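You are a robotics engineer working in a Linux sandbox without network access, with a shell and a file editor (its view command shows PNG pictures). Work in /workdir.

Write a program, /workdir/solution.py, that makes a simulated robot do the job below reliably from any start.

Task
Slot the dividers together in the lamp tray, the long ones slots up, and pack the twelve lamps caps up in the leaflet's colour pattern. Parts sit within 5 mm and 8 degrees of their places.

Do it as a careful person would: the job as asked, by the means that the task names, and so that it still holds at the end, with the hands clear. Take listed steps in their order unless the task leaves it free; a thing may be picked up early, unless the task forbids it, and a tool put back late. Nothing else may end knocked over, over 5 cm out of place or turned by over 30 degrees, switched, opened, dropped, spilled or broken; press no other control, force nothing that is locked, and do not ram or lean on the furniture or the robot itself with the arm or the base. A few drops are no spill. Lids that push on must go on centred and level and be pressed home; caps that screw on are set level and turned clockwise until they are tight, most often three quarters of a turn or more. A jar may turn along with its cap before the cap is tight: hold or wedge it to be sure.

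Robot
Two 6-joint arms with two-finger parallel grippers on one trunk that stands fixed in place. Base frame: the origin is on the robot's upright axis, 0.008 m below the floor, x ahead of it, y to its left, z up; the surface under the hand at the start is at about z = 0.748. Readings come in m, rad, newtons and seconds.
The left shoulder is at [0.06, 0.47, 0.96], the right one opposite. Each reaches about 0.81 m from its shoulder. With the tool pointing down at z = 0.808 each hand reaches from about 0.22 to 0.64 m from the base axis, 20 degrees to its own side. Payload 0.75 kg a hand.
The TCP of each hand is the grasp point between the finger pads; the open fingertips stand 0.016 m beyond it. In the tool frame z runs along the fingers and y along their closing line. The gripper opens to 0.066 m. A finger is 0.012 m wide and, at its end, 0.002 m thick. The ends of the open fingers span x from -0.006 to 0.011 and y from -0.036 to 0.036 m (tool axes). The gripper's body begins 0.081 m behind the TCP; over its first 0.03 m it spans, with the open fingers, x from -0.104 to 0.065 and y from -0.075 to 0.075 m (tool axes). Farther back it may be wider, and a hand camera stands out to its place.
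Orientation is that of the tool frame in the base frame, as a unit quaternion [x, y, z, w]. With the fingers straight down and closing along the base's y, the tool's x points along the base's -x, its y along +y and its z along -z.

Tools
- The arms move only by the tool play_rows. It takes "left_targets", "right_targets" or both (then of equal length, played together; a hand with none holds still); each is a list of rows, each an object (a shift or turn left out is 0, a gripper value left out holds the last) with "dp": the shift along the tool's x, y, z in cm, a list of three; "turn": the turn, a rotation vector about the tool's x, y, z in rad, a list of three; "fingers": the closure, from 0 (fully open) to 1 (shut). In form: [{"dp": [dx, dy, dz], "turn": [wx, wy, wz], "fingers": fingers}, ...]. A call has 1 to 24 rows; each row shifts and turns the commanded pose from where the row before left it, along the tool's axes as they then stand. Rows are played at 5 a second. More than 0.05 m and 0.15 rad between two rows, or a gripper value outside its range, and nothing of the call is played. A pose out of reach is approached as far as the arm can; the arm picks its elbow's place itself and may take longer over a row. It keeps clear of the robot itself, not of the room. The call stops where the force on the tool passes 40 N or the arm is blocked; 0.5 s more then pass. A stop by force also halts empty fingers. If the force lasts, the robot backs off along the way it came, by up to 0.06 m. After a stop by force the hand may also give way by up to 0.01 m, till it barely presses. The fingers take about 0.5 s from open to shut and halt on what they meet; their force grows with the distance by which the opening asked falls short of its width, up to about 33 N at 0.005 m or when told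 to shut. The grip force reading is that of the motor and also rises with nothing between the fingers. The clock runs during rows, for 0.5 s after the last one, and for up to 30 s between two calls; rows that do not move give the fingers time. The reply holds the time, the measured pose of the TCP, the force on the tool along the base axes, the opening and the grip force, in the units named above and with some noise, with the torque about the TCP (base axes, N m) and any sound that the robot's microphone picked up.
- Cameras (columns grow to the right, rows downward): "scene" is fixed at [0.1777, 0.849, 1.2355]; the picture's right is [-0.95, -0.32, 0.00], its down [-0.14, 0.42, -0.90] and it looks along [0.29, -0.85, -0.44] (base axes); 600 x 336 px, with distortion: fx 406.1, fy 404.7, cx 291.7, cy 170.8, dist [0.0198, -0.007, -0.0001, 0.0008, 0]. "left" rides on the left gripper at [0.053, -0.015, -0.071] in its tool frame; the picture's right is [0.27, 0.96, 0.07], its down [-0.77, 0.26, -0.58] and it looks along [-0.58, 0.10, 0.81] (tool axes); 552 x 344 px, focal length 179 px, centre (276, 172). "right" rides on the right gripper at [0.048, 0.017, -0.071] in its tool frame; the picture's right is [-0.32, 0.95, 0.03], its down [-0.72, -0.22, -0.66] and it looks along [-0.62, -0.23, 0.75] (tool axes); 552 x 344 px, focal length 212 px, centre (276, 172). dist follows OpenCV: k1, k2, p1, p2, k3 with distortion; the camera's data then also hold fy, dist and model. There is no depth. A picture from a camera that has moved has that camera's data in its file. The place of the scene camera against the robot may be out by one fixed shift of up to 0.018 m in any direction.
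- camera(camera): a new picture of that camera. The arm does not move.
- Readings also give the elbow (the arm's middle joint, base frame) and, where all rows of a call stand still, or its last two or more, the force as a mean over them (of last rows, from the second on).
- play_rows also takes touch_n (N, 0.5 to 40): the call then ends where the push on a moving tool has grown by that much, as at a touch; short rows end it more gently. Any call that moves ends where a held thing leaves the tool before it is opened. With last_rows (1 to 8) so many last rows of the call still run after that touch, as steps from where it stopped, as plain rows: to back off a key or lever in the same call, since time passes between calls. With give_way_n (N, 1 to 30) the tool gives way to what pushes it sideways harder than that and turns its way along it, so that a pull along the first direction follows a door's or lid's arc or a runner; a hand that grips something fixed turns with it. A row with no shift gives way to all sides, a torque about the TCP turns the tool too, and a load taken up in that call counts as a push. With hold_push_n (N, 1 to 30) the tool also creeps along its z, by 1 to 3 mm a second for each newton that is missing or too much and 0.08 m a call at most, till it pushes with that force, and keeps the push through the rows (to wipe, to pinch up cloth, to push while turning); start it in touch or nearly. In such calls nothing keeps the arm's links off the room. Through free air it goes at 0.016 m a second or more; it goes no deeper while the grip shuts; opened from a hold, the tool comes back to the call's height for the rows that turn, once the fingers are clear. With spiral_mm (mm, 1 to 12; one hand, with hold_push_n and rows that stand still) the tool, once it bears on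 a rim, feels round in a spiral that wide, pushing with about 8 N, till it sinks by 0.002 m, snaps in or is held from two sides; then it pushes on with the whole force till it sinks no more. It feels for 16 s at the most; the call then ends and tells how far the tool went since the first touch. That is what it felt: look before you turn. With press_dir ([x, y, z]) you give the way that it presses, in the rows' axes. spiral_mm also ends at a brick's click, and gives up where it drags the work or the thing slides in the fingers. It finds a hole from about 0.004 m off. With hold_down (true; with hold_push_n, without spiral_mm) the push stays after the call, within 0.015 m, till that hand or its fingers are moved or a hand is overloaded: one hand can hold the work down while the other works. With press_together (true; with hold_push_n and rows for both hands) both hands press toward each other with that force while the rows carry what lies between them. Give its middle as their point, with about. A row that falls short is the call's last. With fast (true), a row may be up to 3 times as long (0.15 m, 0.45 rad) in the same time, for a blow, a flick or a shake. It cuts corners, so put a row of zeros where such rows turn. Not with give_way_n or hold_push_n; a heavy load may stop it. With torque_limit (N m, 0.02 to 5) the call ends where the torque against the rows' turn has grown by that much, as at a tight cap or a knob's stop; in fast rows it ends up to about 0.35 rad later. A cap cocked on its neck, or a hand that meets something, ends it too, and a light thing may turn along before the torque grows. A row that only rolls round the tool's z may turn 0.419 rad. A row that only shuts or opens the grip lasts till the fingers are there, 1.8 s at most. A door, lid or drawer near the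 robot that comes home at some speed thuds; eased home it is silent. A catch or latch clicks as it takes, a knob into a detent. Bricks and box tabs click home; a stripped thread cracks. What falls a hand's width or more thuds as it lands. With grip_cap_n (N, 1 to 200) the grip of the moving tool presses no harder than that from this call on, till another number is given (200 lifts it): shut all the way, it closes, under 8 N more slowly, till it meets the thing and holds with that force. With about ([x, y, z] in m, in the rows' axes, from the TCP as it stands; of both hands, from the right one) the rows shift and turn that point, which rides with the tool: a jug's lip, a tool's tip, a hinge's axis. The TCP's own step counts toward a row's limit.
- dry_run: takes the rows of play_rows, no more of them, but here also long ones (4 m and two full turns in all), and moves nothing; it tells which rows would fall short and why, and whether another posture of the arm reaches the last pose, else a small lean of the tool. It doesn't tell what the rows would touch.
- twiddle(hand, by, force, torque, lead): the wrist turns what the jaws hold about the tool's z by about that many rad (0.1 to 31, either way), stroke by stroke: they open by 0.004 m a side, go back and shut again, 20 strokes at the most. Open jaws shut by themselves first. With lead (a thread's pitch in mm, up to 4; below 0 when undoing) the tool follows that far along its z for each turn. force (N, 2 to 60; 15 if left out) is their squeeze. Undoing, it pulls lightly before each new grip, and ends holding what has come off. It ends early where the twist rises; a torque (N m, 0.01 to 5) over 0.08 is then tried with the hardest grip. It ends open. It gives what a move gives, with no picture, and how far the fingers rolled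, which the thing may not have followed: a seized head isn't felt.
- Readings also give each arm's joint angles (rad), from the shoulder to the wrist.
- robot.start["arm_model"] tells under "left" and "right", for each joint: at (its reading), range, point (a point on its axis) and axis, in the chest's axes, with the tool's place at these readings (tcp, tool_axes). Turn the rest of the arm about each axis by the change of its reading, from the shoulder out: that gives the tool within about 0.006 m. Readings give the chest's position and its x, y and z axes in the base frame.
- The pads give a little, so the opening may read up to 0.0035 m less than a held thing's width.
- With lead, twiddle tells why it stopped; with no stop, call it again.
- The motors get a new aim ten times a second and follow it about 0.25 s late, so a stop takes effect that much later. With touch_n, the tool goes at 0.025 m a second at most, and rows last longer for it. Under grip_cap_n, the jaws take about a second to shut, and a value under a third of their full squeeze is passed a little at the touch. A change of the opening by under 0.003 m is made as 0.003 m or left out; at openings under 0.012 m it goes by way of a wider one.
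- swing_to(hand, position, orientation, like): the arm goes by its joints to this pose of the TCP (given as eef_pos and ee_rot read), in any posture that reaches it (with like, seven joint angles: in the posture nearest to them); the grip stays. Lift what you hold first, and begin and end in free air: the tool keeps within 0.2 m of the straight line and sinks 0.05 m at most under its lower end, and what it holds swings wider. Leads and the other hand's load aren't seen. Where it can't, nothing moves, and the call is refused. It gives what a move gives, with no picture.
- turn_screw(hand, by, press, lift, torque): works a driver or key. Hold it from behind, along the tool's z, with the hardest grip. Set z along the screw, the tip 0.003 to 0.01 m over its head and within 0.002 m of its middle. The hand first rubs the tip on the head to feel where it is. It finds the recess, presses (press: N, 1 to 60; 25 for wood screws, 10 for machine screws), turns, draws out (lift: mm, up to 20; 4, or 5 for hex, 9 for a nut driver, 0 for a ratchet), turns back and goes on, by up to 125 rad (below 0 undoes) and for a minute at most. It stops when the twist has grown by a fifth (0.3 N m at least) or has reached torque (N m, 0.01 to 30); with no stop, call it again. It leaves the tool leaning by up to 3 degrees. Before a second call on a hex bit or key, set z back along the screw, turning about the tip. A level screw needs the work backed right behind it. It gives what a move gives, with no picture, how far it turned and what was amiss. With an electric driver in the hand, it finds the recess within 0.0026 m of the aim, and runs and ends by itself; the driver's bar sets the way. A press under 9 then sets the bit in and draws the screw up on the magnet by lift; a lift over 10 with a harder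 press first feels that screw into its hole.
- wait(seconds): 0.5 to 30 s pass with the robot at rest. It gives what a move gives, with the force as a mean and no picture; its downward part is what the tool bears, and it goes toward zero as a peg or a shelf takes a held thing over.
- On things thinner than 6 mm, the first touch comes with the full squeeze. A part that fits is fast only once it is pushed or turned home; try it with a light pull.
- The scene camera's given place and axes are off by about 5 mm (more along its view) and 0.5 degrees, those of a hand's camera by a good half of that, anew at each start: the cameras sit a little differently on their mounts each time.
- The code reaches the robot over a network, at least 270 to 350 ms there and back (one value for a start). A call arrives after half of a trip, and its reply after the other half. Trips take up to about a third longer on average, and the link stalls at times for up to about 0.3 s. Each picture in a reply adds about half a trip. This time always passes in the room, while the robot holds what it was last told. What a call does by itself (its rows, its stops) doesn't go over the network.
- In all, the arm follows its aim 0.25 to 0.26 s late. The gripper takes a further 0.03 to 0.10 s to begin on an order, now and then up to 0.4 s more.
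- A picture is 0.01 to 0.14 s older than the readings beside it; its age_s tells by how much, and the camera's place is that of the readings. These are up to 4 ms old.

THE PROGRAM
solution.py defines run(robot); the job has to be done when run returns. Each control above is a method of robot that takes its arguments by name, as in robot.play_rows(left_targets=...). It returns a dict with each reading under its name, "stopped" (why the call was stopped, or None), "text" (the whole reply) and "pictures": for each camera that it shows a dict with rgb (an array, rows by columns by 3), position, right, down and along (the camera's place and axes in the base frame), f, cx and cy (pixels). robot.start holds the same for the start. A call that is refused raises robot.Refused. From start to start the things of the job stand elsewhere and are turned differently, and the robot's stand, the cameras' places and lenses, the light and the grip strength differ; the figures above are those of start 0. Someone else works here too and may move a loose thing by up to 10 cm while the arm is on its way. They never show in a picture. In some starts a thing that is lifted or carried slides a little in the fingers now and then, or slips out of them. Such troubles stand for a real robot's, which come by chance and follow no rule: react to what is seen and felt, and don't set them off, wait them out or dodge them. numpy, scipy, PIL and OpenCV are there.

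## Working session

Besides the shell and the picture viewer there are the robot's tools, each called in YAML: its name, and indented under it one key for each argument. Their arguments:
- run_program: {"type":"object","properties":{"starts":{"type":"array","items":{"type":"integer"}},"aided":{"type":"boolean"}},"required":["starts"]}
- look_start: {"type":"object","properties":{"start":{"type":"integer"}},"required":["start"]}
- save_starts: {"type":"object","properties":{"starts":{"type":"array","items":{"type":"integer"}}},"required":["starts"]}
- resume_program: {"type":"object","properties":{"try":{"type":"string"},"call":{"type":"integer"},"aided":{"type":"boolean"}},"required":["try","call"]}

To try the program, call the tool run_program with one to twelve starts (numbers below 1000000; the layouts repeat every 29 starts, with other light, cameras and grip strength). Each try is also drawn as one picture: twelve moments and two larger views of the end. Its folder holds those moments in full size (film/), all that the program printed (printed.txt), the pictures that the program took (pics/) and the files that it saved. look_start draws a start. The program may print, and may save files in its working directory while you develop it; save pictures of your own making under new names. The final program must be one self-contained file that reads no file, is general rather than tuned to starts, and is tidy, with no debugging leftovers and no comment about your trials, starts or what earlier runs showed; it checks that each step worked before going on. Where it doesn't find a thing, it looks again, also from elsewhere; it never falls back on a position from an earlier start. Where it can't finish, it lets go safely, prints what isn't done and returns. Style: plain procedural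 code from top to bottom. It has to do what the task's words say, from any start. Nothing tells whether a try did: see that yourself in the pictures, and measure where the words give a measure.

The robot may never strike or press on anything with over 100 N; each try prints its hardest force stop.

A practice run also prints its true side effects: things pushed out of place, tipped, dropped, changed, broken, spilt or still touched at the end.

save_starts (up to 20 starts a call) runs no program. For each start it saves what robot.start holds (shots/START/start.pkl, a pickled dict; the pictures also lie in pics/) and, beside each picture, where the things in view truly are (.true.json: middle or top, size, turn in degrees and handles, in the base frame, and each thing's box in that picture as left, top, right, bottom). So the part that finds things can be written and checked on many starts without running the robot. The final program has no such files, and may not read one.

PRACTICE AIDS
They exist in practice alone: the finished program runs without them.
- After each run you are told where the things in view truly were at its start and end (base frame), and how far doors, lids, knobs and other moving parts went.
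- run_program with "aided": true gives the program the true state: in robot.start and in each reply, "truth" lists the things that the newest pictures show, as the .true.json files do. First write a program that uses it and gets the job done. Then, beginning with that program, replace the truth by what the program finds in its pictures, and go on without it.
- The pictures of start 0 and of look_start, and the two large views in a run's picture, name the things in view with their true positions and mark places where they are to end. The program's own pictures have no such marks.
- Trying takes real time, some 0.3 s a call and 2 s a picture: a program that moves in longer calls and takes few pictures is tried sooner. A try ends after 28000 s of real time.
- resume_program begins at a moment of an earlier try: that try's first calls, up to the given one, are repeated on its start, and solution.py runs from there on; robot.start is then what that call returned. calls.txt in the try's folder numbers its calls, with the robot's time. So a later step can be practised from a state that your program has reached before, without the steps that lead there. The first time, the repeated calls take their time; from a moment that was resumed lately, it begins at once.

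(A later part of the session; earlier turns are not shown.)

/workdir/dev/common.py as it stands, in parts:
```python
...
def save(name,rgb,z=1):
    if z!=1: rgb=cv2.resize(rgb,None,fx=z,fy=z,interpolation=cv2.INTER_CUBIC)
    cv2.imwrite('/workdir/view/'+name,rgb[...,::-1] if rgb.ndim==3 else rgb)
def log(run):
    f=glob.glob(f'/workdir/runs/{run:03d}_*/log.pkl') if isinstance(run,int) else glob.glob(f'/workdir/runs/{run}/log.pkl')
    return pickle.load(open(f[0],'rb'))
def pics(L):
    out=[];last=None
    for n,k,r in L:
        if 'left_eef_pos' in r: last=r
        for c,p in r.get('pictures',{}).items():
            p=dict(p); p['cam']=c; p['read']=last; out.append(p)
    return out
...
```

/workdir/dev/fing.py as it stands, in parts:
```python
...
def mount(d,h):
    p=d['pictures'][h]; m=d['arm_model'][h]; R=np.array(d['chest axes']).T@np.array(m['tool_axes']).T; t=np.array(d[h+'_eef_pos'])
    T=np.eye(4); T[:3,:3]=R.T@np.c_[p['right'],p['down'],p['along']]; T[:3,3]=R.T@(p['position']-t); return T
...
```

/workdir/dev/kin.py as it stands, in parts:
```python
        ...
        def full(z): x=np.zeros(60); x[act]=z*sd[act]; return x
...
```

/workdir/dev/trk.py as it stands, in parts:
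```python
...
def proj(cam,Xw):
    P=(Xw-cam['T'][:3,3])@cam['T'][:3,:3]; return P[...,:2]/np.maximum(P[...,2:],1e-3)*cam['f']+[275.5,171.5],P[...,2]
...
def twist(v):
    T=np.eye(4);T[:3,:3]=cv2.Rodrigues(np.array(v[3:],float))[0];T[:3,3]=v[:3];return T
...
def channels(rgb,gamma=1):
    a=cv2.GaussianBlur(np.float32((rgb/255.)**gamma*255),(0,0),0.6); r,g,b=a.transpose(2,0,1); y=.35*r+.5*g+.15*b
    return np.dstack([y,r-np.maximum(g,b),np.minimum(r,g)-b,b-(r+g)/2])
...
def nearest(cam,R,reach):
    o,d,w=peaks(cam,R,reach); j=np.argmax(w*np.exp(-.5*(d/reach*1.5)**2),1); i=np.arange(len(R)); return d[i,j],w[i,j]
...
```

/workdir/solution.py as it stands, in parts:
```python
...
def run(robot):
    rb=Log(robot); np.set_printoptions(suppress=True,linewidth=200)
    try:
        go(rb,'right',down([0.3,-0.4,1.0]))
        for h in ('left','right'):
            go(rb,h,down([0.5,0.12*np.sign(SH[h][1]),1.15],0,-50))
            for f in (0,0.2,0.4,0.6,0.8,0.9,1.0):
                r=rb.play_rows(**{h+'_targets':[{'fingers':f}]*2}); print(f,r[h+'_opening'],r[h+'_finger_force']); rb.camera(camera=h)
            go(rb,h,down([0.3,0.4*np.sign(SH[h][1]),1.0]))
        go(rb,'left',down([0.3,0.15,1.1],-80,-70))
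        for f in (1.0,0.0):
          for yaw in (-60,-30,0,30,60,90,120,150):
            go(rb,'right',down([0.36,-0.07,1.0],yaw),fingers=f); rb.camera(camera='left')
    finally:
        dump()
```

```bash
cd /workdir/dev; cat > fing3.py <<'E'
from trk import *
from scipy.optimize import least_squares
L=log(7); P=pics(L)[3:17]
MM={'left':twist(np.array([-2.78,-0.35,1.18,-0.77,1.4,-0.1])*1e-3)@mount(L[0][2],'left'),'right':twist(np.array([4.11,2.12,-5.26,0.89,-2.76,-1.27])*1e-3)@mount(L[0][2],'right')}
# z, x, y of: outer ridge (2 points), inner far edge (2 points), inner near edge, tip
E0=np.array([[[8.5,2,15],[16,17,-22]],[[-1.5,0,15],[-18,4,-40]],[[8.5,0,15],[16,3,-22]],[[-0.5,0,16.5],[7.5,0,16.5]]],float)
OUT=np.array([[.3,1,.5],[-.3,-1,0],[0,-1,0],[0,-.0,1]])
u=np.linspace(0.04,.96,16)[:,None]
def pts(E,sg,o,k): return (E[k,0]+u*(E[k,1]-E[k,0])+[0,o*500,0])*[1,sg,1]*1e-3
E=E0.copy()
for reach in (8,5,3,2):
    obs=[]
    for p in P:
        h=p['cam']; o=p['read'][h+'_opening']; cam=dict(T=MM[h],f=p['f'],img=channels(p['rgb'],1),mask=np.zeros((344,552),np.uint8))
        for sg in (-1,1):
            side=MM[h][1,3]*sg-o/2
            for k in range(4):
                if o<0.01 and k or (k==1 and side>-0.005) or (k==2 and side<0.004) or (k==3 and abs(side)<0.008): continue
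                Q=pts(E,sg,o,k); uv=proj(cam,Q)[0]; t=uv[-1]-uv[0]; n=np.array([t[1],-t[0]])/np.linalg.norm(t); n*=np.sign(n@(proj(cam,Q+OUT[k]*[1,sg,1]*1e-3)[0]-uv)[8])
                R=np.c_[Q,uv,np.tile(n,(16,1)),np.zeros(16)]; d,w=nearest(cam,R,reach); obs.append((cam,sg,o,k,n,uv@n+d,w))
    f=lambda x:np.r_[np.concatenate([(proj(c,pts(x.reshape(E.shape),sg,o,k))[0]@n-m)*w**.5 for c,sg,o,k,n,m,w in obs]),((x.reshape(E.shape)-E0)/np.array([[[3,3,.01]]]*3+[[[.01,3,3]]])).ravel()]
    E=least_squares(f,E.ravel(),loss='soft_l1').x.reshape(E.shape)
print(E.reshape(4,-1))
for c,sg,o,k,n,m,w in obs:
    r=(proj(c,pts(E,sg,o,k))[0]@n-m)
    if o in (0,0.0659,0.0259): print(c['f'],sg,o,k,np.round([np.median(r[:8]),np.median(r[8:]),w.mean()],2))
E
python3 fing3.py
```

```text
[[  8.28   2.3   15.    15.75  18.57 -22.  ]
 [ -2.58   0.43  15.   -22.22   5.75 -40.  ]
 [  9.29   0.48  15.     3.59   3.44 -22.  ]
 [ -0.5    0.18  16.79   7.5    0.51  17.55]]
179.0 -1 0.0659 0 [-0.2  -0.07  1.  ]
179.0 -1 0.0659 1 [0.07 0.02 1.  ]
179.0 -1 0.0659 3 [0.29 0.21 1.  ]
179.0 1 0.0659 0 [-0.05 -0.11  1.  ]
179.0 1 0.0659 1 [-0.22 -0.24  1.  ]
179.0 1 0.0659 3 [-0.03 -0.01  1.  ]
179.0 -1 0.0259 0 [-0.36 -0.33  1.  ]
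179.0 1 0.0259 0 [0.07 0.05 1.  ]
179.0 1 0.0259 1 [-0.42 -0.36  0.97]
179.0 1 0.0259 3 [-0.26 -0.48  1.  ]
179.0 -1 0.0 0 [1.26 1.47 1.  ]
179.0 1 0.0 0 [1.17 1.36 1.  ]
211.5 -1 0.0659 0 [0.06 0.05 1.  ]
211.5 -1 0.0659 1 [0.53 0.29 1.  ]
211.5 -1 0.0659 3 [0.45 0.6  1.  ]
211.5 1 0.0659 0 [-0.59 -0.77  0.94]
211.5 1 0.0659 1 [0.19 0.24 1.  ]
211.5 1 0.0659 3 [-0.29 -0.03  0.96]
211.5 -1 0.0259 0 [0.03 0.15 1.  ]
211.5 -1 0.0259 1 [0.34 0.2  1.  ]
211.5 -1 0.0259 3 [0.05 0.12 1.  ]
211.5 1 0.0259 0 [-0.46 -0.52  1.  ]
211.5 1 0.0259 2 [ 0.1  -0.7   0.99]
211.5 -1 0.0 0 [1.05 1.42 1.  ]
211.5 1 0.0 0 [1.67 2.19 1.  ]
```

```bash
mkdir -p /workdir/dev/src; cd /workdir/dev/src; cat > 10_head.py <<'E'
"""Slot the dividers together in the lamp tray and pack the lamps in the leaflet's pattern.

The hand cameras fit edge models of the tray, dividers, lamps and fingers. One Kalman filter holds
the poses of all things, their common scale, the table's height and the errors of both arms.
Grips are chosen by reach and clearance, and every step is checked in a new picture.
"""
from itertools import product
from types import SimpleNamespace

import cv2
import numpy as np
from scipy import ndimage
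from scipy.spatial.transform import Rotation

MM = 0.001
X, Y, Z = np.eye(3)
HANDS = ("left", "right")
OTHER = {"left": "right", "right": "left"}
SIDE = {"left": 1, "right": -1}
COLOURS = ("red", "yellow", "blue")

# The robot.
UPPER_ARM = np.array([0.05955, 0.0, 0.3])
FOREARM = 0.3
WRIST_TO_TCP = 0.1998
JOINT_SIGNS = {"left": np.array([-1, 1, 1, -1, 1, -1]), "right": np.ones(6)}
JOINT_LOW = np.array([-1.9, -1.2, 0.42, -2.2, 0.2, -2.9])
JOINT_HIGH = np.array([1.9, 1.195, 2.8, 2.2, 2.1, 2.9])
FULL_OPENING = 0.066
FINGER_SECTIONS = MM * np.array([  # z, least x, greatest x, thickness
    [17, -2, 8.5, 2], [-32, -20, 18, 23], [-44, -25, 27, 25], [-55, -28, 29, 26], [-63, -25, 23, 26],
    [-80, -25, 23, 26]])

# The parts at scale 1. Their origin is the middle of the underside, x runs along their length.
TRAY = MM * np.array([110.5, 80.55, 49.7])  # half length, half width, height
TRAY_INSIDE = MM * np.array([102.85, 76.7, 3.3])  # half length, half width, floor
PITCH = 52.2 * MM
HALF_LENGTH = {"long": 105.8 * MM, "short": 75.7 * MM}
DIVIDER_HEIGHT = 55.8 * MM
HALF_CARD = 2.0 * MM
HALF_SLOT = 2.67 * MM
LAMP_BODY = MM * np.array([[16, 0], [20.4, 1.8], [21.8, 5.1], [22, 28], [21.8, 48.6], [20.9, 53.4], [19.6, 56.2],
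                           [16.3, 58.1]])  # radius, height
LAMP_NECK = MM * np.array([[16.3, 58.1], [13.2, 78]])
LAMP_CAP = MM * np.array([[13.2, 78], [13.2, 96], [6, 104], [3, 105]])
LAMP_RADIUS = 22 * MM
LAMP_HEIGHT = 105 * MM

# The filter's state: scale, table height, then per arm its blocks, then six values per thing.
SCALE, TABLE = 0, 1
BLOCKS = {hand: {name: slice(first + a, first + b) for name, a, b in (
    ("base", 0, 6), ("joints", 6, 12), ("mount", 12, 18), ("shake", 18, 24), ("bloom", 24, 26))}
    for hand, first in zip(HANDS, (2, 28))}
ARM_DOUBT = np.r_[[0.008] * 3, [0.008] * 3, [0.015] * 3, [0.05] * 3, [0.004] * 3, [0.006] * 3,
                  [0.0003] * 3, [0.0012] * 3, 0.15, 0.15]


# ---------------------------------------------------------------- poses and the arms' kinematics

def rigid(shift=(0, 0, 0), turn=(0, 0, 0)):
    pose = np.eye(4)
    pose[:3, :3] = cv2.Rodrigues(np.array(turn, float))[0]
    pose[:3, 3] = shift
    return pose


def inverse(pose):
    back = np.eye(4)
    back[:3, :3] = pose[:3, :3].T
    back[:3, 3] = -pose[:3, 3] @ pose[:3, :3]
    return back


def apply(pose, points):
    return points @ pose[:3, :3].T + pose[:3, 3]


def nudged(pose, step):
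    return pose @ rigid(step[:3], step[3:])


def shifted(pose, shift):
    moved = pose.copy()
    moved[:3, 3] += shift
    return moved


def step_between(start, end):
    """The shift and turn that lead from one pose to another, along the axes of the first."""
    change = inverse(start) @ end
    return np.r_[change[:3, 3], Rotation.from_matrix(change[:3, :3]).as_rotvec()]


def norm(vectors):
    return np.sqrt(np.square(vectors).sum(-1))


def unit(vectors):
    return vectors / (norm(vectors)[..., None] + 1e-12)


def adjoint(pose):
    """Maps a small step along a pose's own axes to the same motion about the world's origin."""
    axes = pose[:3, :3]
    return np.block([[axes, np.cross(pose[:3, 3], axes.T).T], [np.zeros((3, 3)), axes]])


def arm_frames(joints):
    """The frames of the six joints and of the tool, seen from the shoulder."""
    frames, frame = [], np.eye(4)
    for link, axis, angle in zip((0 * Z, 0 * Z, UPPER_ARM, FOREARM * Z, 0 * Z, 0 * Z), (Z, Y, Y, Z, Y, Z), joints):
        frame = frame @ rigid(link, axis * angle)
        frames.append(frame)
    return frames + [frame @ rigid(WRIST_TO_TCP * Z)]


def arm_joints(tool):
    """The joint angles, elbow up, for a tool pose seen from the shoulder. Too far gives a stretched arm."""
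    wrist = tool[:3, 3] - WRIST_TO_TCP * tool[:3, 2]
    upper, crank = norm(UPPER_ARM), np.arctan2(UPPER_ARM[0], UPPER_ARM[2])
    bend = np.arccos(np.clip((wrist @ wrist - upper ** 2 - FOREARM ** 2) / (2 * upper * FOREARM), -1, 1))
    waist = np.arctan2(wrist[1], wrist[0])
    lean = np.arctan2(norm(wrist[:2]), wrist[2]) - np.arctan2(FOREARM * np.sin(bend), upper + FOREARM * np.cos(bend))
    rest = (rigid(turn=waist * Z) @ rigid(turn=(lean + bend) * Y))[:3, :3].T @ tool[:3, :3]
    return np.array([waist, lean - crank, bend + crank, np.arctan2(rest[1, 2], rest[0, 2]),
                     np.arccos(np.clip(rest[2, 2], -1, 1)), np.arctan2(rest[2, 1], -rest[2, 0])])


def shoulder_pose(job, hand):
    return nudged(rigid(job.shoulder[hand]), job.state[BLOCKS[hand]["base"]])


def read_pose(job, hand):
    return rigid(job.reading[hand + "_eef_pos"], Rotation.from_quat(job.reading[hand + "_ee_rot"]).as_rotvec())


def read_joints(job, hand):
    return np.delete(job.reading[hand + "_joint angles"], 2) * JOINT_SIGNS[hand]


def true_frames(job, hand, joints):
    """Where the joints and the tool truly are when the motors read these angles."""
    shoulder = shoulder_pose(job, hand)
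    return [shoulder @ frame for frame in arm_frames(joints + job.state[BLOCKS[hand]["joints"]])]


def tool_pose(job, hand):
    """Where the tool truly is now."""
    joints = read_joints(job, hand)
    rounding = inverse(shifted(arm_frames(joints)[-1], job.shoulder[hand])) @ job.read[hand]
    return nudged(true_frames(job, hand, joints)[-1] @ rounding, job.state[BLOCKS[hand]["shake"]])


def motor_joints(job, hand, tool):
    """The motor angles that truly bring the tool to this pose."""
    return arm_joints(inverse(shoulder_pose(job, hand)) @ tool) - job.state[BLOCKS[hand]["joints"]]


def joint_margin(joints):
    return min((joints - JOINT_LOW).min(), (JOINT_HIGH - joints).min())


def reaches(job, hand, tool):
    return joint_margin(motor_joints(job, hand, tool)) >= 0
E
cat > 20_models.py <<'E'
# ---------------------------------------------------------------- shapes of the things

BRIGHT, EITHER = 0, -1  # Kinds of edge. Kinds 1 to 3 are the rims of the three colours.


def crease(start, end, first, second, hollow=False, lit=False):
    """Points along a straight edge between two faces with these normals. Lit: the first is the brighter one."""
    start, end = np.array(start, float), np.array(end, float)
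    count = max(2, int(norm(end - start) / (1.5 * MM)))
    points = start + np.arange(1, count)[:, None] / count * (end - start)
    return np.c_[points, np.tile(np.r_[(end - start) / count, first, second, hollow, lit], (count - 1, 1))]


def tray_creases():
    length, width, height = TRAY
    inner_x, inner_y, floor = TRAY_INSIDE
    mouths = [-inner_y] + [side * PITCH / 2 + rim * 5.5 * MM for side in (-1, 1) for rim in (-1, 1)] + [inner_y]
    edges = []
    for a in (-1, 1):
        edges += [crease([-length, a * width, height], [length, a * width, height], Z, a * Y),
                  crease([a * length, -width, height], [a * length, width, height], Z, a * X)]
        for level, hollow in ((height, False), (floor, True)):
            edges.append(crease([-inner_x, a * inner_y, level], [inner_x, a * inner_y, level], Z, -a * Y, hollow))
            edges += [crease([a * inner_x, low, level], [a * inner_x, high, level], Z, -a * X, hollow)
                      for low, high in zip(mouths[::2], mouths[1::2])]
        for side, rim in product((-1, 1), (-1, 1)):
            y = side * PITCH / 2 + rim * HALF_SLOT
            edges.append(crease([a * inner_x, y, 8 * MM], [a * inner_x, y, 42 * MM], -a * X, -rim * Y, lit=True))
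    return np.vstack(edges)


def divider_outline(kind):
    """The divider's outline as (x, z) corners, anticlockwise."""
    half, height = HALF_LENGTH[kind], DIVIDER_HEIGHT
    notch = np.array([[-6 * MM, 0], [-HALF_SLOT, 5 * MM], [-HALF_SLOT, height / 2]])
    notch = np.vstack([notch, notch[::-1] * [-1, 1]])
    below = [notch + [x * PITCH, 0] for x in (-0.5, 0.5)] if kind == "short" else []
    above = [[x * PITCH, height] - notch for x in (1, 0, -1)] if kind == "long" else []
    end = np.array([[half - 3 * MM, 0], [half, 6 * MM], [half, height]])
    return np.vstack(below + [end] + above + [end[::-1] * [-1, 1]])


def divider_creases(kind):
    corners = np.insert(divider_outline(kind), 1, 0, axis=1)
    edges = []
    for a in (-1, 1):
        edges += [crease(start + a * HALF_CARD * Y, end + a * HALF_CARD * Y, unit(np.cross(Y, end - start)), a * Y)
                  for start, end in zip(corners, np.roll(corners, -1, axis=0))]
        tip = np.array([a * HALF_LENGTH[kind], 0, DIVIDER_HEIGHT])
        edges.append(crease(tip - HALF_CARD * Y, tip + HALF_CARD * Y, Z, a * X))
    return np.vstack(edges)


def rings(profile, count=60):
    """The points of a body of revolution, ring by ring."""
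    angles = np.arange(count) * 2 * np.pi / count
    return np.vstack([np.c_[r * np.cos(angles), r * np.sin(angles), np.full(count, z)] for r, z in profile])


def solid_boxes(kind):
    """The tray's walls or a divider as boxes: least and greatest corner."""
    if kind != "tray":
        return np.array([[[-HALF_LENGTH[kind], -HALF_CARD, 0], [HALF_LENGTH[kind], HALF_CARD, DIVIDER_HEIGHT]]])
    (x, y, z), (inner_x, inner_y, _) = TRAY, TRAY_INSIDE
    return np.array([[[-x, inner_y, 0], [x, y, z]], [[-x, -y, 0], [x, -inner_y, z]],
                     [[inner_x, -y, 0], [x, y, z]], [[-x, -y, 0], [-inner_x, y, z]]])


CREASES = {"tray": tray_creases(), "long": divider_creases("long"), "short": divider_creases("short")}
BOXES = {kind: solid_boxes(kind) for kind in CREASES}
LAMP_RINGS = [rings(profile) for profile in (LAMP_BODY, LAMP_NECK, LAMP_CAP)]


def card_edges(kind, eye, up):
    """The edges of a cardboard part that show from this eye: point, tangent, bright side, kind.

    The light comes from above, so of two faces the one that looks more upward is the brighter.
    """
    table = CREASES[kind]
    points, first, second = table[:, :3], table[:, 6:9], table[:, 9:12]
    hollow, lit = table[:, 12] > 0, table[:, 13] > 0
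    view = unit(eye - points)
    facing = np.c_[(first * view).sum(1), (second * view).sum(1)]
    light = np.where(facing > 0.05, np.c_[first @ up + lit, second @ up], -9.0)
    both = facing.min(1) > 0.05
    clear = light.max(1) - np.where(both, light.min(1), 0) > 0.6
    toward = np.where((light.argmax(1) == 0)[:, None], second, first) * np.where(hollow, 1, -1)[:, None]
    shown = np.where(hollow, both, np.where(lit, facing[:, 0], facing.max(1)) > 0.1) & (clear | ~both)
    return np.c_[table[:, :6], toward, np.where(clear, BRIGHT, EITHER)][shown]


def lamp_edges(colour, eye):
    """The outlines of a lamp's body, neck and cap and the rings between them, as seen from this eye."""
    ahead = unit(LAMP_HEIGHT / 2 * Z - eye)
    across = np.linalg.svd(ahead[None])[2][1:]
    kind = 1 + COLOURS.index(colour)
    edges = []
    for points, part_kind in zip(LAMP_RINGS, (kind, EITHER, EITHER)):
        rays = points - eye
        flat = rays @ across.T / np.maximum(rays @ ahead, MM)[:, None]
        hull = points[cv2.convexHull(np.float32(flat * 1000), returnPoints=False)[:, 0]]
        hull = np.vstack([hull, hull[:1]])
        walked = np.r_[0, np.cumsum(norm(np.diff(hull, axis=0)))]
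        line = np.column_stack([np.interp(np.linspace(0, walked[-1], 141), walked, column) for column in hull.T])
        middle = (line[1:] + line[:-1]) / 2
        outline = np.c_[middle, np.diff(line, axis=0), points.mean(0) - middle, np.full(140, part_kind)]
        joined = np.abs(middle[:, 2:] - LAMP_NECK[:, 1]).min(1) < 0.5 * MM
        edges.append(outline[~joined])
    for ring, ring_kind in zip(np.split(LAMP_RINGS[1], 2), (kind, EITHER)):
        outward = unit(ring * [1, 1, 0])
        rim = np.c_[ring, np.roll(ring, -1, axis=0) - ring, 0.15 * outward - Z, np.full(len(ring), ring_kind)]
        edges.append(rim[(unit(eye - ring) * (outward + 0.1 * Z)).sum(1) > 0.1])
    return np.vstack(edges)


def finger_edges(opening, eye):
    """The straight stretches of the fingers' outline, in the tool frame."""
    edges = []
    for side in (-1, 1):
        stretches = [([8.3, 2.3, 15], [15.75, 18.6, -22], [0.3, 1, 0.5])]
        if opening > 0.02 and eye[1] * side < opening / 2 - 0.008:
            stretches += [([-2.6, 0.4, 15], [-22.2, 5.75, -40], [-0.3, -1, 0]),
                          ([-0.5, 0.2, 16.8], [7.5, 0.5, 17.5], [0, 0, 1])]
        for start, end, outward in stretches:
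            start, end = (MM * np.array([start, end]) + opening / 2 * Y) * [1, side, 1]
            edges.append(crease(start, end, np.multiply(outward, [1, side, 1]), 0 * Z)[:, :10])
    return np.vstack(edges)


def hidden_by(kind, eye, points, own):
    """Which of these points a thing hides from the eye, all in the thing's frame at scale 1."""
    rays = points - eye
    rays[np.abs(rays) < 1e-9] = 1e-9
    hidden = np.zeros(len(points), bool)
    if kind in BOXES:
        margin = np.where(own, -0.3 * MM, 1.2 * MM)[:, None]
        for low, high in BOXES[kind]:
            a, b = (low - margin - eye) / rays, (high + margin - eye) / rays
            enter, leave = np.minimum(a, b).max(1), np.maximum(a, b).min(1)
            hidden |= (enter < leave) & (enter < 1) & (leave > 0)
    elif kind == "lamp":
        for radius, low, high in MM * np.array([[23, 0, 56], [16, 58.5, 77], [14.2, 78.5, 102]]):
            a, b = (low - eye[2]) / rays[:, 2], (high - eye[2]) / rays[:, 2]
            enter, leave = np.clip(np.minimum(a, b), 0, 1), np.clip(np.maximum(a, b), 0, 1)
            closest = np.clip(-(rays[:, :2] @ eye[:2]) / np.square(rays[:, :2]).sum(1), enter, leave)
            itself = own & (points[:, 2] > low - 3 * MM) & (points[:, 2] < high + 3.1 * MM)
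            hidden |= (enter < leave) & (norm(eye[:2] + closest[:, None] * rays[:, :2]) < radius) & ~itself
    return hidden
E
cat > 30_filter.py <<'E'
# ---------------------------------------------------------------- what is known of the scene

def new_job(robot):
    start = robot.start
    job = SimpleNamespace(robot=robot, reading=start, things=[], shoulder={}, mount={}, read={}, aim={},
                          state=np.r_[1.0, 0.74, np.zeros(2 * len(ARM_DOUBT))],
                          doubt=np.diag(np.r_[0.06, 0.012, ARM_DOUBT, ARM_DOUBT] ** 2),
                          random=np.random.default_rng(0), tray=None, pattern=None, leaflet=None)
    for hand in HANDS:
        model = start["arm_model"][hand]
        job.shoulder[hand] = np.add(start["chest position"], model["point"][1])
        turn = Rotation.from_matrix(np.transpose(model["tool_axes"])).as_rotvec()
        job.read[hand] = job.aim[hand] = rigid(start[hand + "_eef_pos"], turn)
        job.mount[hand] = inverse(job.read[hand]) @ given_camera(start["pictures"][hand])
    return job


def given_camera(picture):
    axes = np.column_stack([picture["right"], picture["down"], picture["along"]])
    return rigid(picture["position"], Rotation.from_matrix(axes).as_rotvec())


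def mount_pose(job, hand):
    return nudged(np.eye(4), job.state[BLOCKS[hand]["mount"]]) @ job.mount[hand]


def carrier_pose(job, carrier):
    """The pose of what a thing rests on or is held by: the table, the tray or a hand."""
    if carrier == "table":
        return rigid(job.state[TABLE] * Z)
    return pose_of(job, job.tray) if carrier == "tray" else tool_pose(job, carrier)


def pose_of(job, thing):
    return carrier_pose(job, thing.carrier) @ thing.local


def carrier_motion(job, carrier):
    """How a carrier moves with each value of the state."""
    if carrier == "tray":
        return thing_motion(job, job.tray)
    motion = np.zeros((6, len(job.state)))
    if carrier == "table":
        motion[2, TABLE] = 1
        return motion
    frames = true_frames(job, carrier, read_joints(job, carrier))
    motion[:, BLOCKS[carrier]["base"]] = adjoint(shoulder_pose(job, carrier))
    motion[:, BLOCKS[carrier]["joints"]] = np.column_stack(
        [adjoint(frame)[:, axis] for frame, axis in zip(frames, (5, 4, 4, 5, 4, 5))])
    motion[:, BLOCKS[carrier]["shake"]] = adjoint(frames[-1])
    return motion


def thing_motion(job, thing):
    motion = carrier_motion(job, thing.carrier)
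    motion[:, thing.block] = adjoint(pose_of(job, thing))
    return motion


def new_thing(job, kind, colour, pose):
    """A thing on the table that the filter doesn't hold yet."""
    return SimpleNamespace(kind=kind, colour=colour, carrier="table", block=None, lost=False, support=0.0, shown=0,
                           seat=None, local=shifted(pose, -job.state[TABLE] * Z))


def enrol(job, thing, spread):
    thing.block = slice(len(job.state), len(job.state) + 6)
    job.state = np.r_[job.state, np.zeros(6)]
    job.doubt = np.pad(job.doubt, (0, 6))
    job.things.append(thing)
    forget(job, thing.block, spread)


def forget(job, block, spread):
    """Starts a block of the state afresh. The columns of spread are its independent likely errors."""
    job.state[block] = job.doubt[block, :] = job.doubt[:, block] = 0
    loosen(job, block, spread)


def loosen(job, block, spread):
    job.doubt[block, block] += spread @ spread.T + 1e-10 * np.eye(len(spread))


def sliding(shift, turn, lift=0.0, tip=0.0):
    """The spread of a pose that is free to slide and turn on its underside."""
    return np.diag([shift, shift, lift, tip, tip, turn])


def rest_on(job, thing, carrier, spread, pose=None):
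    """Notes that a thing now goes with this carrier."""
    pose = pose_of(job, thing) if pose is None else pose
    thing.carrier, thing.local, thing.lost = carrier, inverse(carrier_pose(job, carrier)) @ pose, False
    forget(job, thing.block, spread)


def correct(job, change):
    job.state += change
    for thing in job.things:
        thing.local = nudged(thing.local, job.state[thing.block])
        job.state[thing.block] = 0


def present(job, *kinds):
    return [thing for thing in job.things if not thing.lost and (not kinds or thing.kind in kinds)]


def held_by(job, hand):
    return next((thing for thing in present(job) if thing.carrier == hand), None)
E
cat > 40_track.py <<'E'
# ---------------------------------------------------------------- fitting the shapes to a picture

def new_view(job, hand, picture):
    """A hand camera's picture with the channels in which edges are sought."""
    job.read[hand] = given_camera(picture) @ inverse(job.mount[hand])
    rgb = np.float32(picture["rgb"])
    smooth = cv2.GaussianBlur(rgb, (0, 0), 0.6)
    red, green, blue = smooth.transpose(2, 0, 1)
    weights = np.float32([0.35, 0.5, 0.15])
    light = cv2.GaussianBlur(255 * (rgb / 255) ** 2.2 @ weights, (0, 0), 0.6)
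    view = SimpleNamespace(
        hand=hand, rgb=smooth, grey=smooth @ weights, focal=picture["f"], size=np.array(rgb.shape[1::-1]),
        centre=np.array([picture["cx"], picture["cy"]]) - 0.5, opening=job.reading[hand + "_opening"],
        squeezing=job.reading[hand + "_finger_force"] > 1,
        channels=np.dstack([light, red - np.maximum(green, blue), np.minimum(red, green) - blue,
                            blue - (red + green) / 2]))
    place_view(job, view)
    return view


def place_view(job, view):
    """Brings the view's pose and its mask of the fingers up to date with the state."""
    tool = tool_pose(job, view.hand)
    view.pose = tool @ mount_pose(job, view.hand)
    mask = np.zeros(view.grey.shape, np.uint8)
    for side in (-1, 1):
        corners = np.array([[[x, side * (view.opening / 2 + y), z] for x in (low, high) for y in (0, thickness)]
                            for z, low, high, thickness in FINGER_SECTIONS])
        pixels = np.int32(np.round(project(view, apply(tool, corners))[0]))
        for near, far in zip(pixels, pixels[1:]):
            cv2.fillConvexPoly(mask, cv2.convexHull(np.vstack([near, far])), 1)
    view.fingers = cv2.dilate(mask, np.ones((7, 7)))


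def project(view, points):
    """The pixels and depths of points in the world."""
    local = (points - view.pose[:3, 3]) @ view.pose[:3, :3]
    return local[..., :2] / np.maximum(local[..., 2:], MM) * view.focal + view.centre, local[..., 2]


def rays_of(view, pixels):
    flat = (np.asarray(pixels, float) - view.centre) / view.focal
    return unit(np.insert(flat, 2, 1, axis=-1) @ view.pose[:3, :3].T)


def on_level(view, pixels, height):
    """Where the rays of these pixels come down to a height."""
    rays = rays_of(view, pixels)
    return view.pose[:3, 3] + rays * (height - view.pose[2, 3]) / np.minimum(rays[..., 2:], -0.01)


def values_at(image, pixels, outside=0):
    grid = np.float32(pixels).reshape(len(pixels), -1, 2)
    smooth = cv2.INTER_NEAREST if image.dtype == np.uint8 else cv2.INTER_CUBIC
    values = cv2.remap(image, grid, None, smooth, borderValue=outside)
    return values.reshape(pixels.shape[:-1] + image.shape[2:])


def in_picture(view, pixels, depths):
    return (depths > 0.02) & (pixels > 4).all(-1) & (pixels < view.size - 5).all(-1)


def edge_marks(view, edges, pose, scale):
    """Marks some pixels apart along the edges in the picture: point, pixel, normal, kind."""
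    points = apply(pose, edges[:, :3] * scale)
    pixels, depths = project(view, points)
    along = 10 * (project(view, points + 0.1 * edges[:, 3:6] @ pose[:3, :3].T)[0] - pixels)
    toward = project(view, points + MM * unit(edges[:, 6:9]) @ pose[:3, :3].T)[0] - pixels
    normals = unit(along[:, ::-1] * [1, -1])
    normals *= np.where((normals * toward).sum(1) < 0, -1, 1)[:, None]
    shown = in_picture(view, pixels, depths)
    spaced = np.diff(np.floor(np.cumsum(norm(along) * shown) / 3), prepend=0) > 0
    return np.c_[points, pixels, normals, edges[:, 9]][shown & spaced]


def unhidden(job, view, points, owner=None):
    """Which points show in the view: not behind the fingers, a thing or the other hand."""
    pixels, depths = project(view, points)
    shown = in_picture(view, pixels, depths)
    if not shown.any():
        return shown
    shown &= values_at(view.fingers, pixels, 1) == 0
    eye, scale = view.pose[:3, 3], job.state[SCALE]
    carriers = {}
    for thing in [thing for thing in present(job) if thing is not owner] + [owner] * (owner is not None):
        if thing.carrier not in carriers:
            carriers[thing.carrier] = carrier_pose(job, thing.carrier)
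        back = inverse(carriers[thing.carrier] @ thing.local)
        shown &= ~hidden_by(thing.kind, apply(back, eye) / scale, apply(back, points) / scale,
                            np.full(len(points), thing is owner))
    return shown


def thing_marks(job, view, thing):
    pose, scale = pose_of(job, thing), job.state[SCALE]
    eye = apply(inverse(pose), view.pose[:3, 3]) / scale
    edges = lamp_edges(thing.colour, eye) if thing.kind == "lamp" else card_edges(thing.kind, eye, pose[2, :3])
    marks = edge_marks(view, edges, pose, scale)
    return marks[unhidden(job, view, marks[:, :3], thing)]


def finger_marks(job, view):
    edges = finger_edges(view.opening, mount_pose(job, view.hand)[:3, 3])
    return edge_marks(view, edges, tool_pose(job, view.hand), 1.0)


def edge_peaks(view, marks, reach, masked=True):
    """Along each mark's normal, at half-pixel steps: where an edge of its kind peaks, and how clearly."""
    steps = np.arange(-reach - 1, reach + 1.1, 0.5)
    normals, kinds = marks[:, None, 5:7], marks[:, 7].astype(int)
    pixels = marks[:, None, 3:5] + steps[:, None] * normals
    tangents = normals[..., ::-1] * [1, -1]
    profiles = sum(values_at(view.channels, pixels + k * tangents) for k in (-1, 0, 1)) / 3
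    level = np.where(kinds[:, None] > 0, 0.1 * values_at(view.grey, pixels) + 3, 0.17 * profiles[..., 0] + 1.7)
    profiles = profiles[np.arange(len(marks)), :, np.maximum(kinds, 0)]
    slopes = profiles[:, 2:] - profiles[:, :-2]
    slopes[kinds == EITHER] = np.abs(slopes[kinds == EITHER])
    before, here, after = slopes[:, :-2], slopes[:, 1:-1], slopes[:, 2:]
    usable = (pixels[:, 2:-2] > 3).all(-1) & (pixels[:, 2:-2] < view.size - 4).all(-1)
    if masked:
        usable &= values_at(view.fingers, pixels[:, 2:-2], 1) == 0
    clearness = np.clip(here / np.maximum(level[:, 2:-2], 1) - 0.3, 0, 1) * (usable & (here > before) & (here >= after))
    fine = 0.25 * np.clip((before - after) / np.minimum(before - 2 * here + after, -1e-6), -1, 1)
    return steps[2:-2] + fine, clearness


def nearest_edges(view, marks, reach, masked=True):
    offsets, clearness = edge_peaks(view, marks, reach, masked)
    best = np.arange(len(marks)), np.argmax(clearness * np.exp(-np.square(offsets / reach)), axis=1)
    return offsets[best], clearness[best]


def mark_trust(marks):
    return np.where(marks[:, 7] == EITHER, 0.3, 1.0)


def support_of(view, marks):
    """The share of the marks that lie on an edge of their kind."""
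    if len(marks) == 0:
        return 0.0
    offsets, clearness = nearest_edges(view, marks, 2)
    return np.average((np.abs(offsets) < 1) & (clearness > 0.1), weights=mark_trust(marks))


def mark_slopes(view, marks):
    """By how many pixels each mark moves along its normal for a small motion about the world's origin."""
    local = (marks[:, :3] - view.pose[:3, 3]) @ view.pose[:3, :3]
    normals = marks[:, 5:7]
    slopes = view.focal / local[:, 2:] * np.c_[normals, -(normals * local[:, :2]).sum(1) / local[:, 2]]
    slopes = slopes @ view.pose[:3, :3].T
    return np.c_[slopes, np.cross(marks[:, :3], slopes)]


def state_slopes(job, view, thing, marks):
    """By how many pixels each mark of a thing (None: the fingers) moves with each value of the state."""
    blocks = BLOCKS[view.hand]
    motion = np.zeros((6, len(job.state)))
    if thing is not None:
        motion = thing_motion(job, thing) - carrier_motion(job, view.hand)
    motion[:, blocks["mount"]] -= adjoint(tool_pose(job, view.hand))
    moving = mark_slopes(view, marks)
    slopes = moving @ motion
    if thing is not None:
        slopes[:, SCALE] = (moving[:, :3] * (marks[:, :3] - pose_of(job, thing)[:3, 3])).sum(1) / job.state[SCALE]
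    slopes[:, blocks["bloom"]] = -1.0 * np.c_[marks[:, 7] == BRIGHT, marks[:, 7] > 0]
    return slopes


def best_draw(job, view, marks, slopes, masked=True):
    """Searches, coarse to fine, for the unit-normal draw whose motion lays the most marks on edges."""
    width = np.percentile(norm(slopes), 80)
    reach = int(np.clip(3.5 * width, 4, 60))
    clearness = edge_peaks(view, marks, reach, masked)[1] * mark_trust(marks)[:, None]
    count, rows = slopes.shape[1], np.arange(len(marks))[:, None]
    draws = np.vstack([np.zeros(count), 1.2 * job.random.normal(size=(300 * count, count))])
    blur = np.clip(width / 3, 0.9, 6)
    while True:
        lags = np.arange(-int(5 * blur), int(5 * blur) + 1) / 2
        gain = np.exp(ndimage.grey_dilation(np.log(clearness + 1e-4), structure=-0.5 * (lags[None] / blur) ** 2))
        gain[:, [0, -1]] = 0
        columns = np.clip(np.round(2 * (slopes @ draws.T + reach)).astype(int), 0, 4 * reach)
        best = draws[np.argsort(0.7 * np.square(draws).sum(1) - gain[rows, columns].sum(0))[:20]]
        if blur < 1:
            return best[0]
        scatter = np.linalg.cholesky(np.linalg.inv(4 * np.eye(count) + 3 * slopes.T @ slopes / len(marks) / blur ** 2))
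        draws = np.vstack([best, np.repeat(best, 6 * count, axis=0)])
        draws[20:] += job.random.normal(size=draws[20:].shape) @ scatter.T
        blur *= 0.72


def robust_fit(slopes, offsets, weights, tolerance, pull):
    """Least squares with a unit prior centred on pull, in which stray marks count for little."""
    draw = np.zeros(slopes.shape[1])
    for _ in range(4):
        trusted = weights / (1 + np.square((offsets - slopes @ draw) / tolerance))
        information = np.eye(len(draw)) + slopes.T @ (slopes * trusted[:, None])
        draw = np.linalg.solve(information, slopes.T @ (trusted * offsets) + pull)
    return draw, information


def fit_alone(job, view, thing, spread):
    """Moves one thing, within this spread, to where it fits the view best, and notes its support."""
    spread = spread[:, spread.any(axis=0)]
    moved = np.zeros(spread.shape[1])
    for reach in (0, 4, 2):
        marks = thing_marks(job, view, thing)
        if len(marks) < 12:
            break
        slopes = mark_slopes(view, marks) @ adjoint(pose_of(job, thing)) @ spread
        if reach == 0:
            draw = best_draw(job, view, marks, slopes)
        else:
            offsets, clearness = nearest_edges(view, marks, reach)
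            draw = robust_fit(slopes, offsets, clearness * mark_trust(marks), reach / 4, -moved)[0]
        moved += draw
        thing.local = nudged(thing.local, spread @ draw)
    rate(job, view, thing)


def rate(job, view, thing):
    marks = thing_marks(job, view, thing)
    thing.support, thing.shown = support_of(view, marks), mark_trust(marks).sum()


def pull_in(job, view, things):
    """While the camera's pose is uncertain by pixels, searches widely for it. None stands for the fingers."""
    groups = [(thing, finger_marks(job, view) if thing is None else thing_marks(job, view, thing)) for thing in things]
    groups = [(thing, marks) for thing, marks in groups if len(marks)]
    total = sum(len(marks) for _, marks in groups)
    change = np.zeros(len(job.state))
    if total >= 30:
        root = np.linalg.cholesky(job.doubt)
        stride = 1 + total // 400
        marks = np.vstack([marks for _, marks in groups])[::stride]
        slopes = np.vstack([state_slopes(job, view, *group) for group in groups])[::stride] @ root
        _, sizes, ways = np.linalg.svd(slopes, full_matrices=False)
        ways = ways[sizes > 0.6 * np.sqrt(len(marks))][:7]
        if len(ways):
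            change = root @ ways.T @ best_draw(job, view, marks, slopes @ ways.T, things[0] is not None)
            correct(job, change)
            place_view(job, view)
    return change


def absorb(job, view, things, change):
    """The filter's update with these things' edges. Change: what the search has moved the state by."""
    root = np.linalg.cholesky(job.doubt)
    moved = np.linalg.solve(root, change)
    information = np.eye(len(root))
    bloom = BLOCKS[view.hand]["bloom"]
    for reach in (4, 2.5, 1.5):
        rows = []
        for thing in things:
            marks = finger_marks(job, view) if thing is None else thing_marks(job, view, thing)
            if len(marks):
                slopes = state_slopes(job, view, thing, marks)
                offsets, clearness = nearest_edges(view, marks, reach, thing is not None)
                weights = clearness * mark_trust(marks) * (0.1 if thing is None else 1.0)
                rows.append(np.c_[offsets - slopes[:, bloom] @ job.state[bloom], weights, slopes @ root])
        if rows:
            rows = np.vstack(rows)
            draw, information = robust_fit(rows[:, 2:], rows[:, 0], rows[:, 1], reach / 3, -moved)
            moved += draw
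            correct(job, root @ draw)
            place_view(job, view)
    half = np.linalg.solve(np.linalg.cholesky(information), root.T)
    job.doubt = half.T @ half


def track(job, view):
    """Brings the state up to date with a view, follows things that were nudged and notes those that are gone."""
    for hand in HANDS:
        forget(job, BLOCKS[hand]["shake"], np.diag(ARM_DOUBT[18:24]))
        loosen(job, BLOCKS[hand]["joints"], 1e-4 * np.eye(6))
    place_view(job, view)
    if not view.squeezing and view.opening > 2 * MM:
        absorb(job, view, [None], pull_in(job, view, [None]))
    steady = [thing for thing in present(job) if thing.carrier not in HANDS]
    change = pull_in(job, view, steady) if steady else np.zeros(len(job.state))
    absorb(job, view, present(job), change)
    for thing in present(job):
        rate(job, view, thing)
E
cd ..; cat > build.py <<'E'
import glob,sys
def source(extra=()):
    return '\n\n'.join(open(f).read() for f in sorted(glob.glob('/workdir/dev/src/*.py'))+['/workdir/dev/'+e for e in extra])
if __name__=='__main__':
    open('/workdir/solution.py','w').write(source(sys.argv[1:]))
E
cat > dbg.py <<'E'
import os; os.environ['OMP_NUM_THREADS']=os.environ['OPENBLAS_NUM_THREADS']='1'
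from common import *
import build,time
open('/workdir/dev/sol_.py','w').write(build.source())
import sol_
from sol_ import *
np.set_printoptions(suppress=True,linewidth=220,precision=2)
def overlay(job,view,z=3,things=None):
    im=cv2.resize(np.uint8(np.clip(view.rgb,0,255)),None,fx=z,fy=z,interpolation=cv2.INTER_CUBIC)
    for t in (present(job)+[None] if things is None else things):
        m=finger_marks(job,view) if t is None else thing_marks(job,view,t)
        if not len(m): continue
        d,w=nearest_edges(view,m,2,t is not None)
        for r,a,b in zip(m,d,w): cv2.circle(im,tuple(np.int32(np.round(((r[3:5]+.5)*z-.5)*16))),12,((0,255,0) if r[7]>=0 else (0,255,255)) if b>0.1 and abs(a)<1 else (255,0,255),-1,cv2.LINE_AA,4)
    return im
def kind_of(n): return 'tray' if 'tray' in n else 'lamp' if 'lamp' in n else n.split()[0]
def setread(job,r):
    job.reading=r
    for h in HANDS: job.read[h]=read_pose(job,h)
E
cat > t1.py <<'E'
from dbg import *
L=log(6); job=new_job(SimpleNamespace(start=L[0][2])); job.state[TABLE]=0.748; job.state[SCALE]=.955
for t in L[0][2]['truth']:
    th=new_thing(job,kind_of(t['name']),t['name'].split()[0],rigid([*t['centre'][:2],t['foot_top_z'][0]],np.radians(t['yaw'])*Z)); enrol(job,th,sliding(.001,.01) if th.kind in('lamp','tray') else sliding(.001,.01,.001,.01))
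P=pics(L); res=[]
for i in [2,1]+list(range(3,48,3))+list(range(48,93,5)):
    p=P[i]; setread(job,p['read']); t0=time.time(); v=new_view(job,p['cam'],p); track(job,v)
    if i<10 or 47<i<60 or i in(45,88): print(i,'%.2f'%(time.time()-t0),job.state[:2]*1e3,job.state[2:28]*1e3 if v.hand=='left' else job.state[28:54]*1e3,'%.2f'%np.mean([t.support for t in job.things if t.shown>10]))
    if i==3: save('a.png',overlay(job,v)[:700])
    for t in present(job,'lamp'):
        m=thing_marks(job,v,t); m=m[m[:,7]<0]
        if len(m) and v.hand=='left':
            d,w=nearest_edges(v,m,3); T=pose_of(job,t); Q=apply(inverse(T),m[:,:3])/job.state[0]; g=mark_slopes(v,m)[:,:3]@T[:3,:3]*1e-3
            res.append(np.c_[Q[:,2]*1e3,(g*unit(Q*[1,1,0])).sum(1),g[:,2],d,w])
res=np.vstack(res)
for a,b in ((58,64),(64,70),(70,77),(77.9,78.1),(79,85),(85,90),(90,95.5),(95.9,96.1),(96.5,100),(100,103.5),(103.5,106)):
    r=res[(res[:,0]>a)&(res[:,0]<b)&(res[:,4]>.3)]; x=robust_fit(r[:,1:3],r[:,3],r[:,4],.5,np.zeros(2))[0]; print(a,b,len(r),x,np.median(abs(r[:,3]-r[:,1:3]@x)))
E
python3 t1.py
```

```text
2 0.38 [950.39 751.59] [ -5.4    2.37  -1.58  -2.12  -1.19  -0.44  -1.54  -8.37  -3.23 -48.96 -48.57 -20.18  -2.61  -0.37   0.26   0.3   -0.33   0.8    0.01   0.     0.     0.05  -0.02  -0.01 109.43 -47.7 ] 0.87
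1 0.31 [951.57 750.51] [ -0.39   4.08   1.1   -1.65  -1.57   2.99  10.52   1.64  -0.1  -62.76   7.51 -64.22   3.99   2.19  -5.64   0.95  -1.47  -0.12   0.     0.01  -0.     0.04  -0.03  -0.04  77.26 -34.29] 0.93
3 0.27 [952.01 749.25] [ -9.23   1.61  -1.27   0.5   -2.65   1.79   6.28  -6.42   2.33 -49.9  -57.79  -9.48  -2.61  -0.37   0.3    1.16   0.19   1.1   -0.02   0.03  -0.03  -0.13  -0.25   0.18  80.68 -83.68] 0.94
6 0.23 [952.71 748.43] [-11.17   1.73  -0.78  -0.36  -1.     1.99   7.02  -3.89   1.5  -45.67 -62.44  -8.22  -2.62  -0.38   0.47   0.6    3.38   0.49   0.08  -0.13  -0.08   0.43  -0.09   0.07  71.99 -91.73] 0.94
9 0.27 [953.04 748.5 ] [-11.34   1.66  -0.8   -0.79  -2.16   2.11   7.46  -3.09   1.65 -45.56 -62.81  -8.19  -2.59  -0.36   0.45   0.4    3.95   0.7   -0.06   0.2   -0.02  -0.59  -0.52  -0.38  68.9  -99.03] 0.93
45 0.24 [953.64 747.51] [ -15.22    3.21   -0.74   -2.22    2.98    2.86   10.12    6.06  -12.58  -43.95  -60.     -5.22   -2.74   -0.25    0.85   -0.31    2.05    1.22    0.13    0.06   -0.04   -0.02    0.19    0.27   50.44 -119.22] 0.93
48 0.24 [953.67 748.05] [  0.36   3.37  -0.78  -0.7   -0.04   3.68  12.98   2.38  -2.29 -63.8    9.01 -61.03   3.97   2.2   -5.62   1.47  -1.9    0.22   0.01   0.05  -0.    -0.1   -0.11   0.07 127.23 -70.48] 0.90
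53 0.25 [953.65 747.91] [  1.18   2.84  -0.6   -2.11  -1.13   4.01  14.14   1.89  -0.75 -62.78   7.68 -59.48   4.01   2.22  -5.71   1.29  -1.5    0.33   0.09  -0.03  -0.08   0.22   0.25   0.25 131.99 -87.71] 0.90
58 0.20 [953.66 748.34] [  1.62   2.88  -1.17  -1.84  -1.78   4.19  14.75   0.5   -1.15 -62.91  10.21 -58.36   4.02   2.22  -5.82   1.05  -1.65   0.06   0.02  -0.08  -0.14  -0.13  -0.17   0.12 143.96 -82.44] 0.89
88 0.22 [953.74 748.23] [  1.8    2.86  -0.99  -2.55  -0.75   4.35  15.24  -1.6    0.97 -63.57   8.87 -57.28   3.93   2.19  -5.56   1.19  -1.7    0.13   0.04   0.09  -0.05   0.09  -0.04   0.15 146.38 -87.17] 0.85
58 64 134 [0.75 0.12] 0.1449287767130124
64 70 141 [0.57 0.09] 0.10600574048759026
70 77 137 [0.39 0.06] 0.14692788001969742
77.9 78.1 616 [-0.4   0.32] 0.19958442127665083
79 85 151 [-0.32  0.  ] 0.30599794265777064
85 90 116 [-0.23  0.  ] 0.28231890387862424
90 95.5 128 [-0.21  0.  ] 0.24645915255521084
95.9 96.1 309 [-0.21 -0.57] 0.3059769213721798
96.5 100 80 [-0.03 -0.03] 0.24003762971475043
100 103.5 95 [0.03 0.02] 0.4050869350532945
103.5 106 161 [-0.53 -0.25] 0.3035168916932046
```

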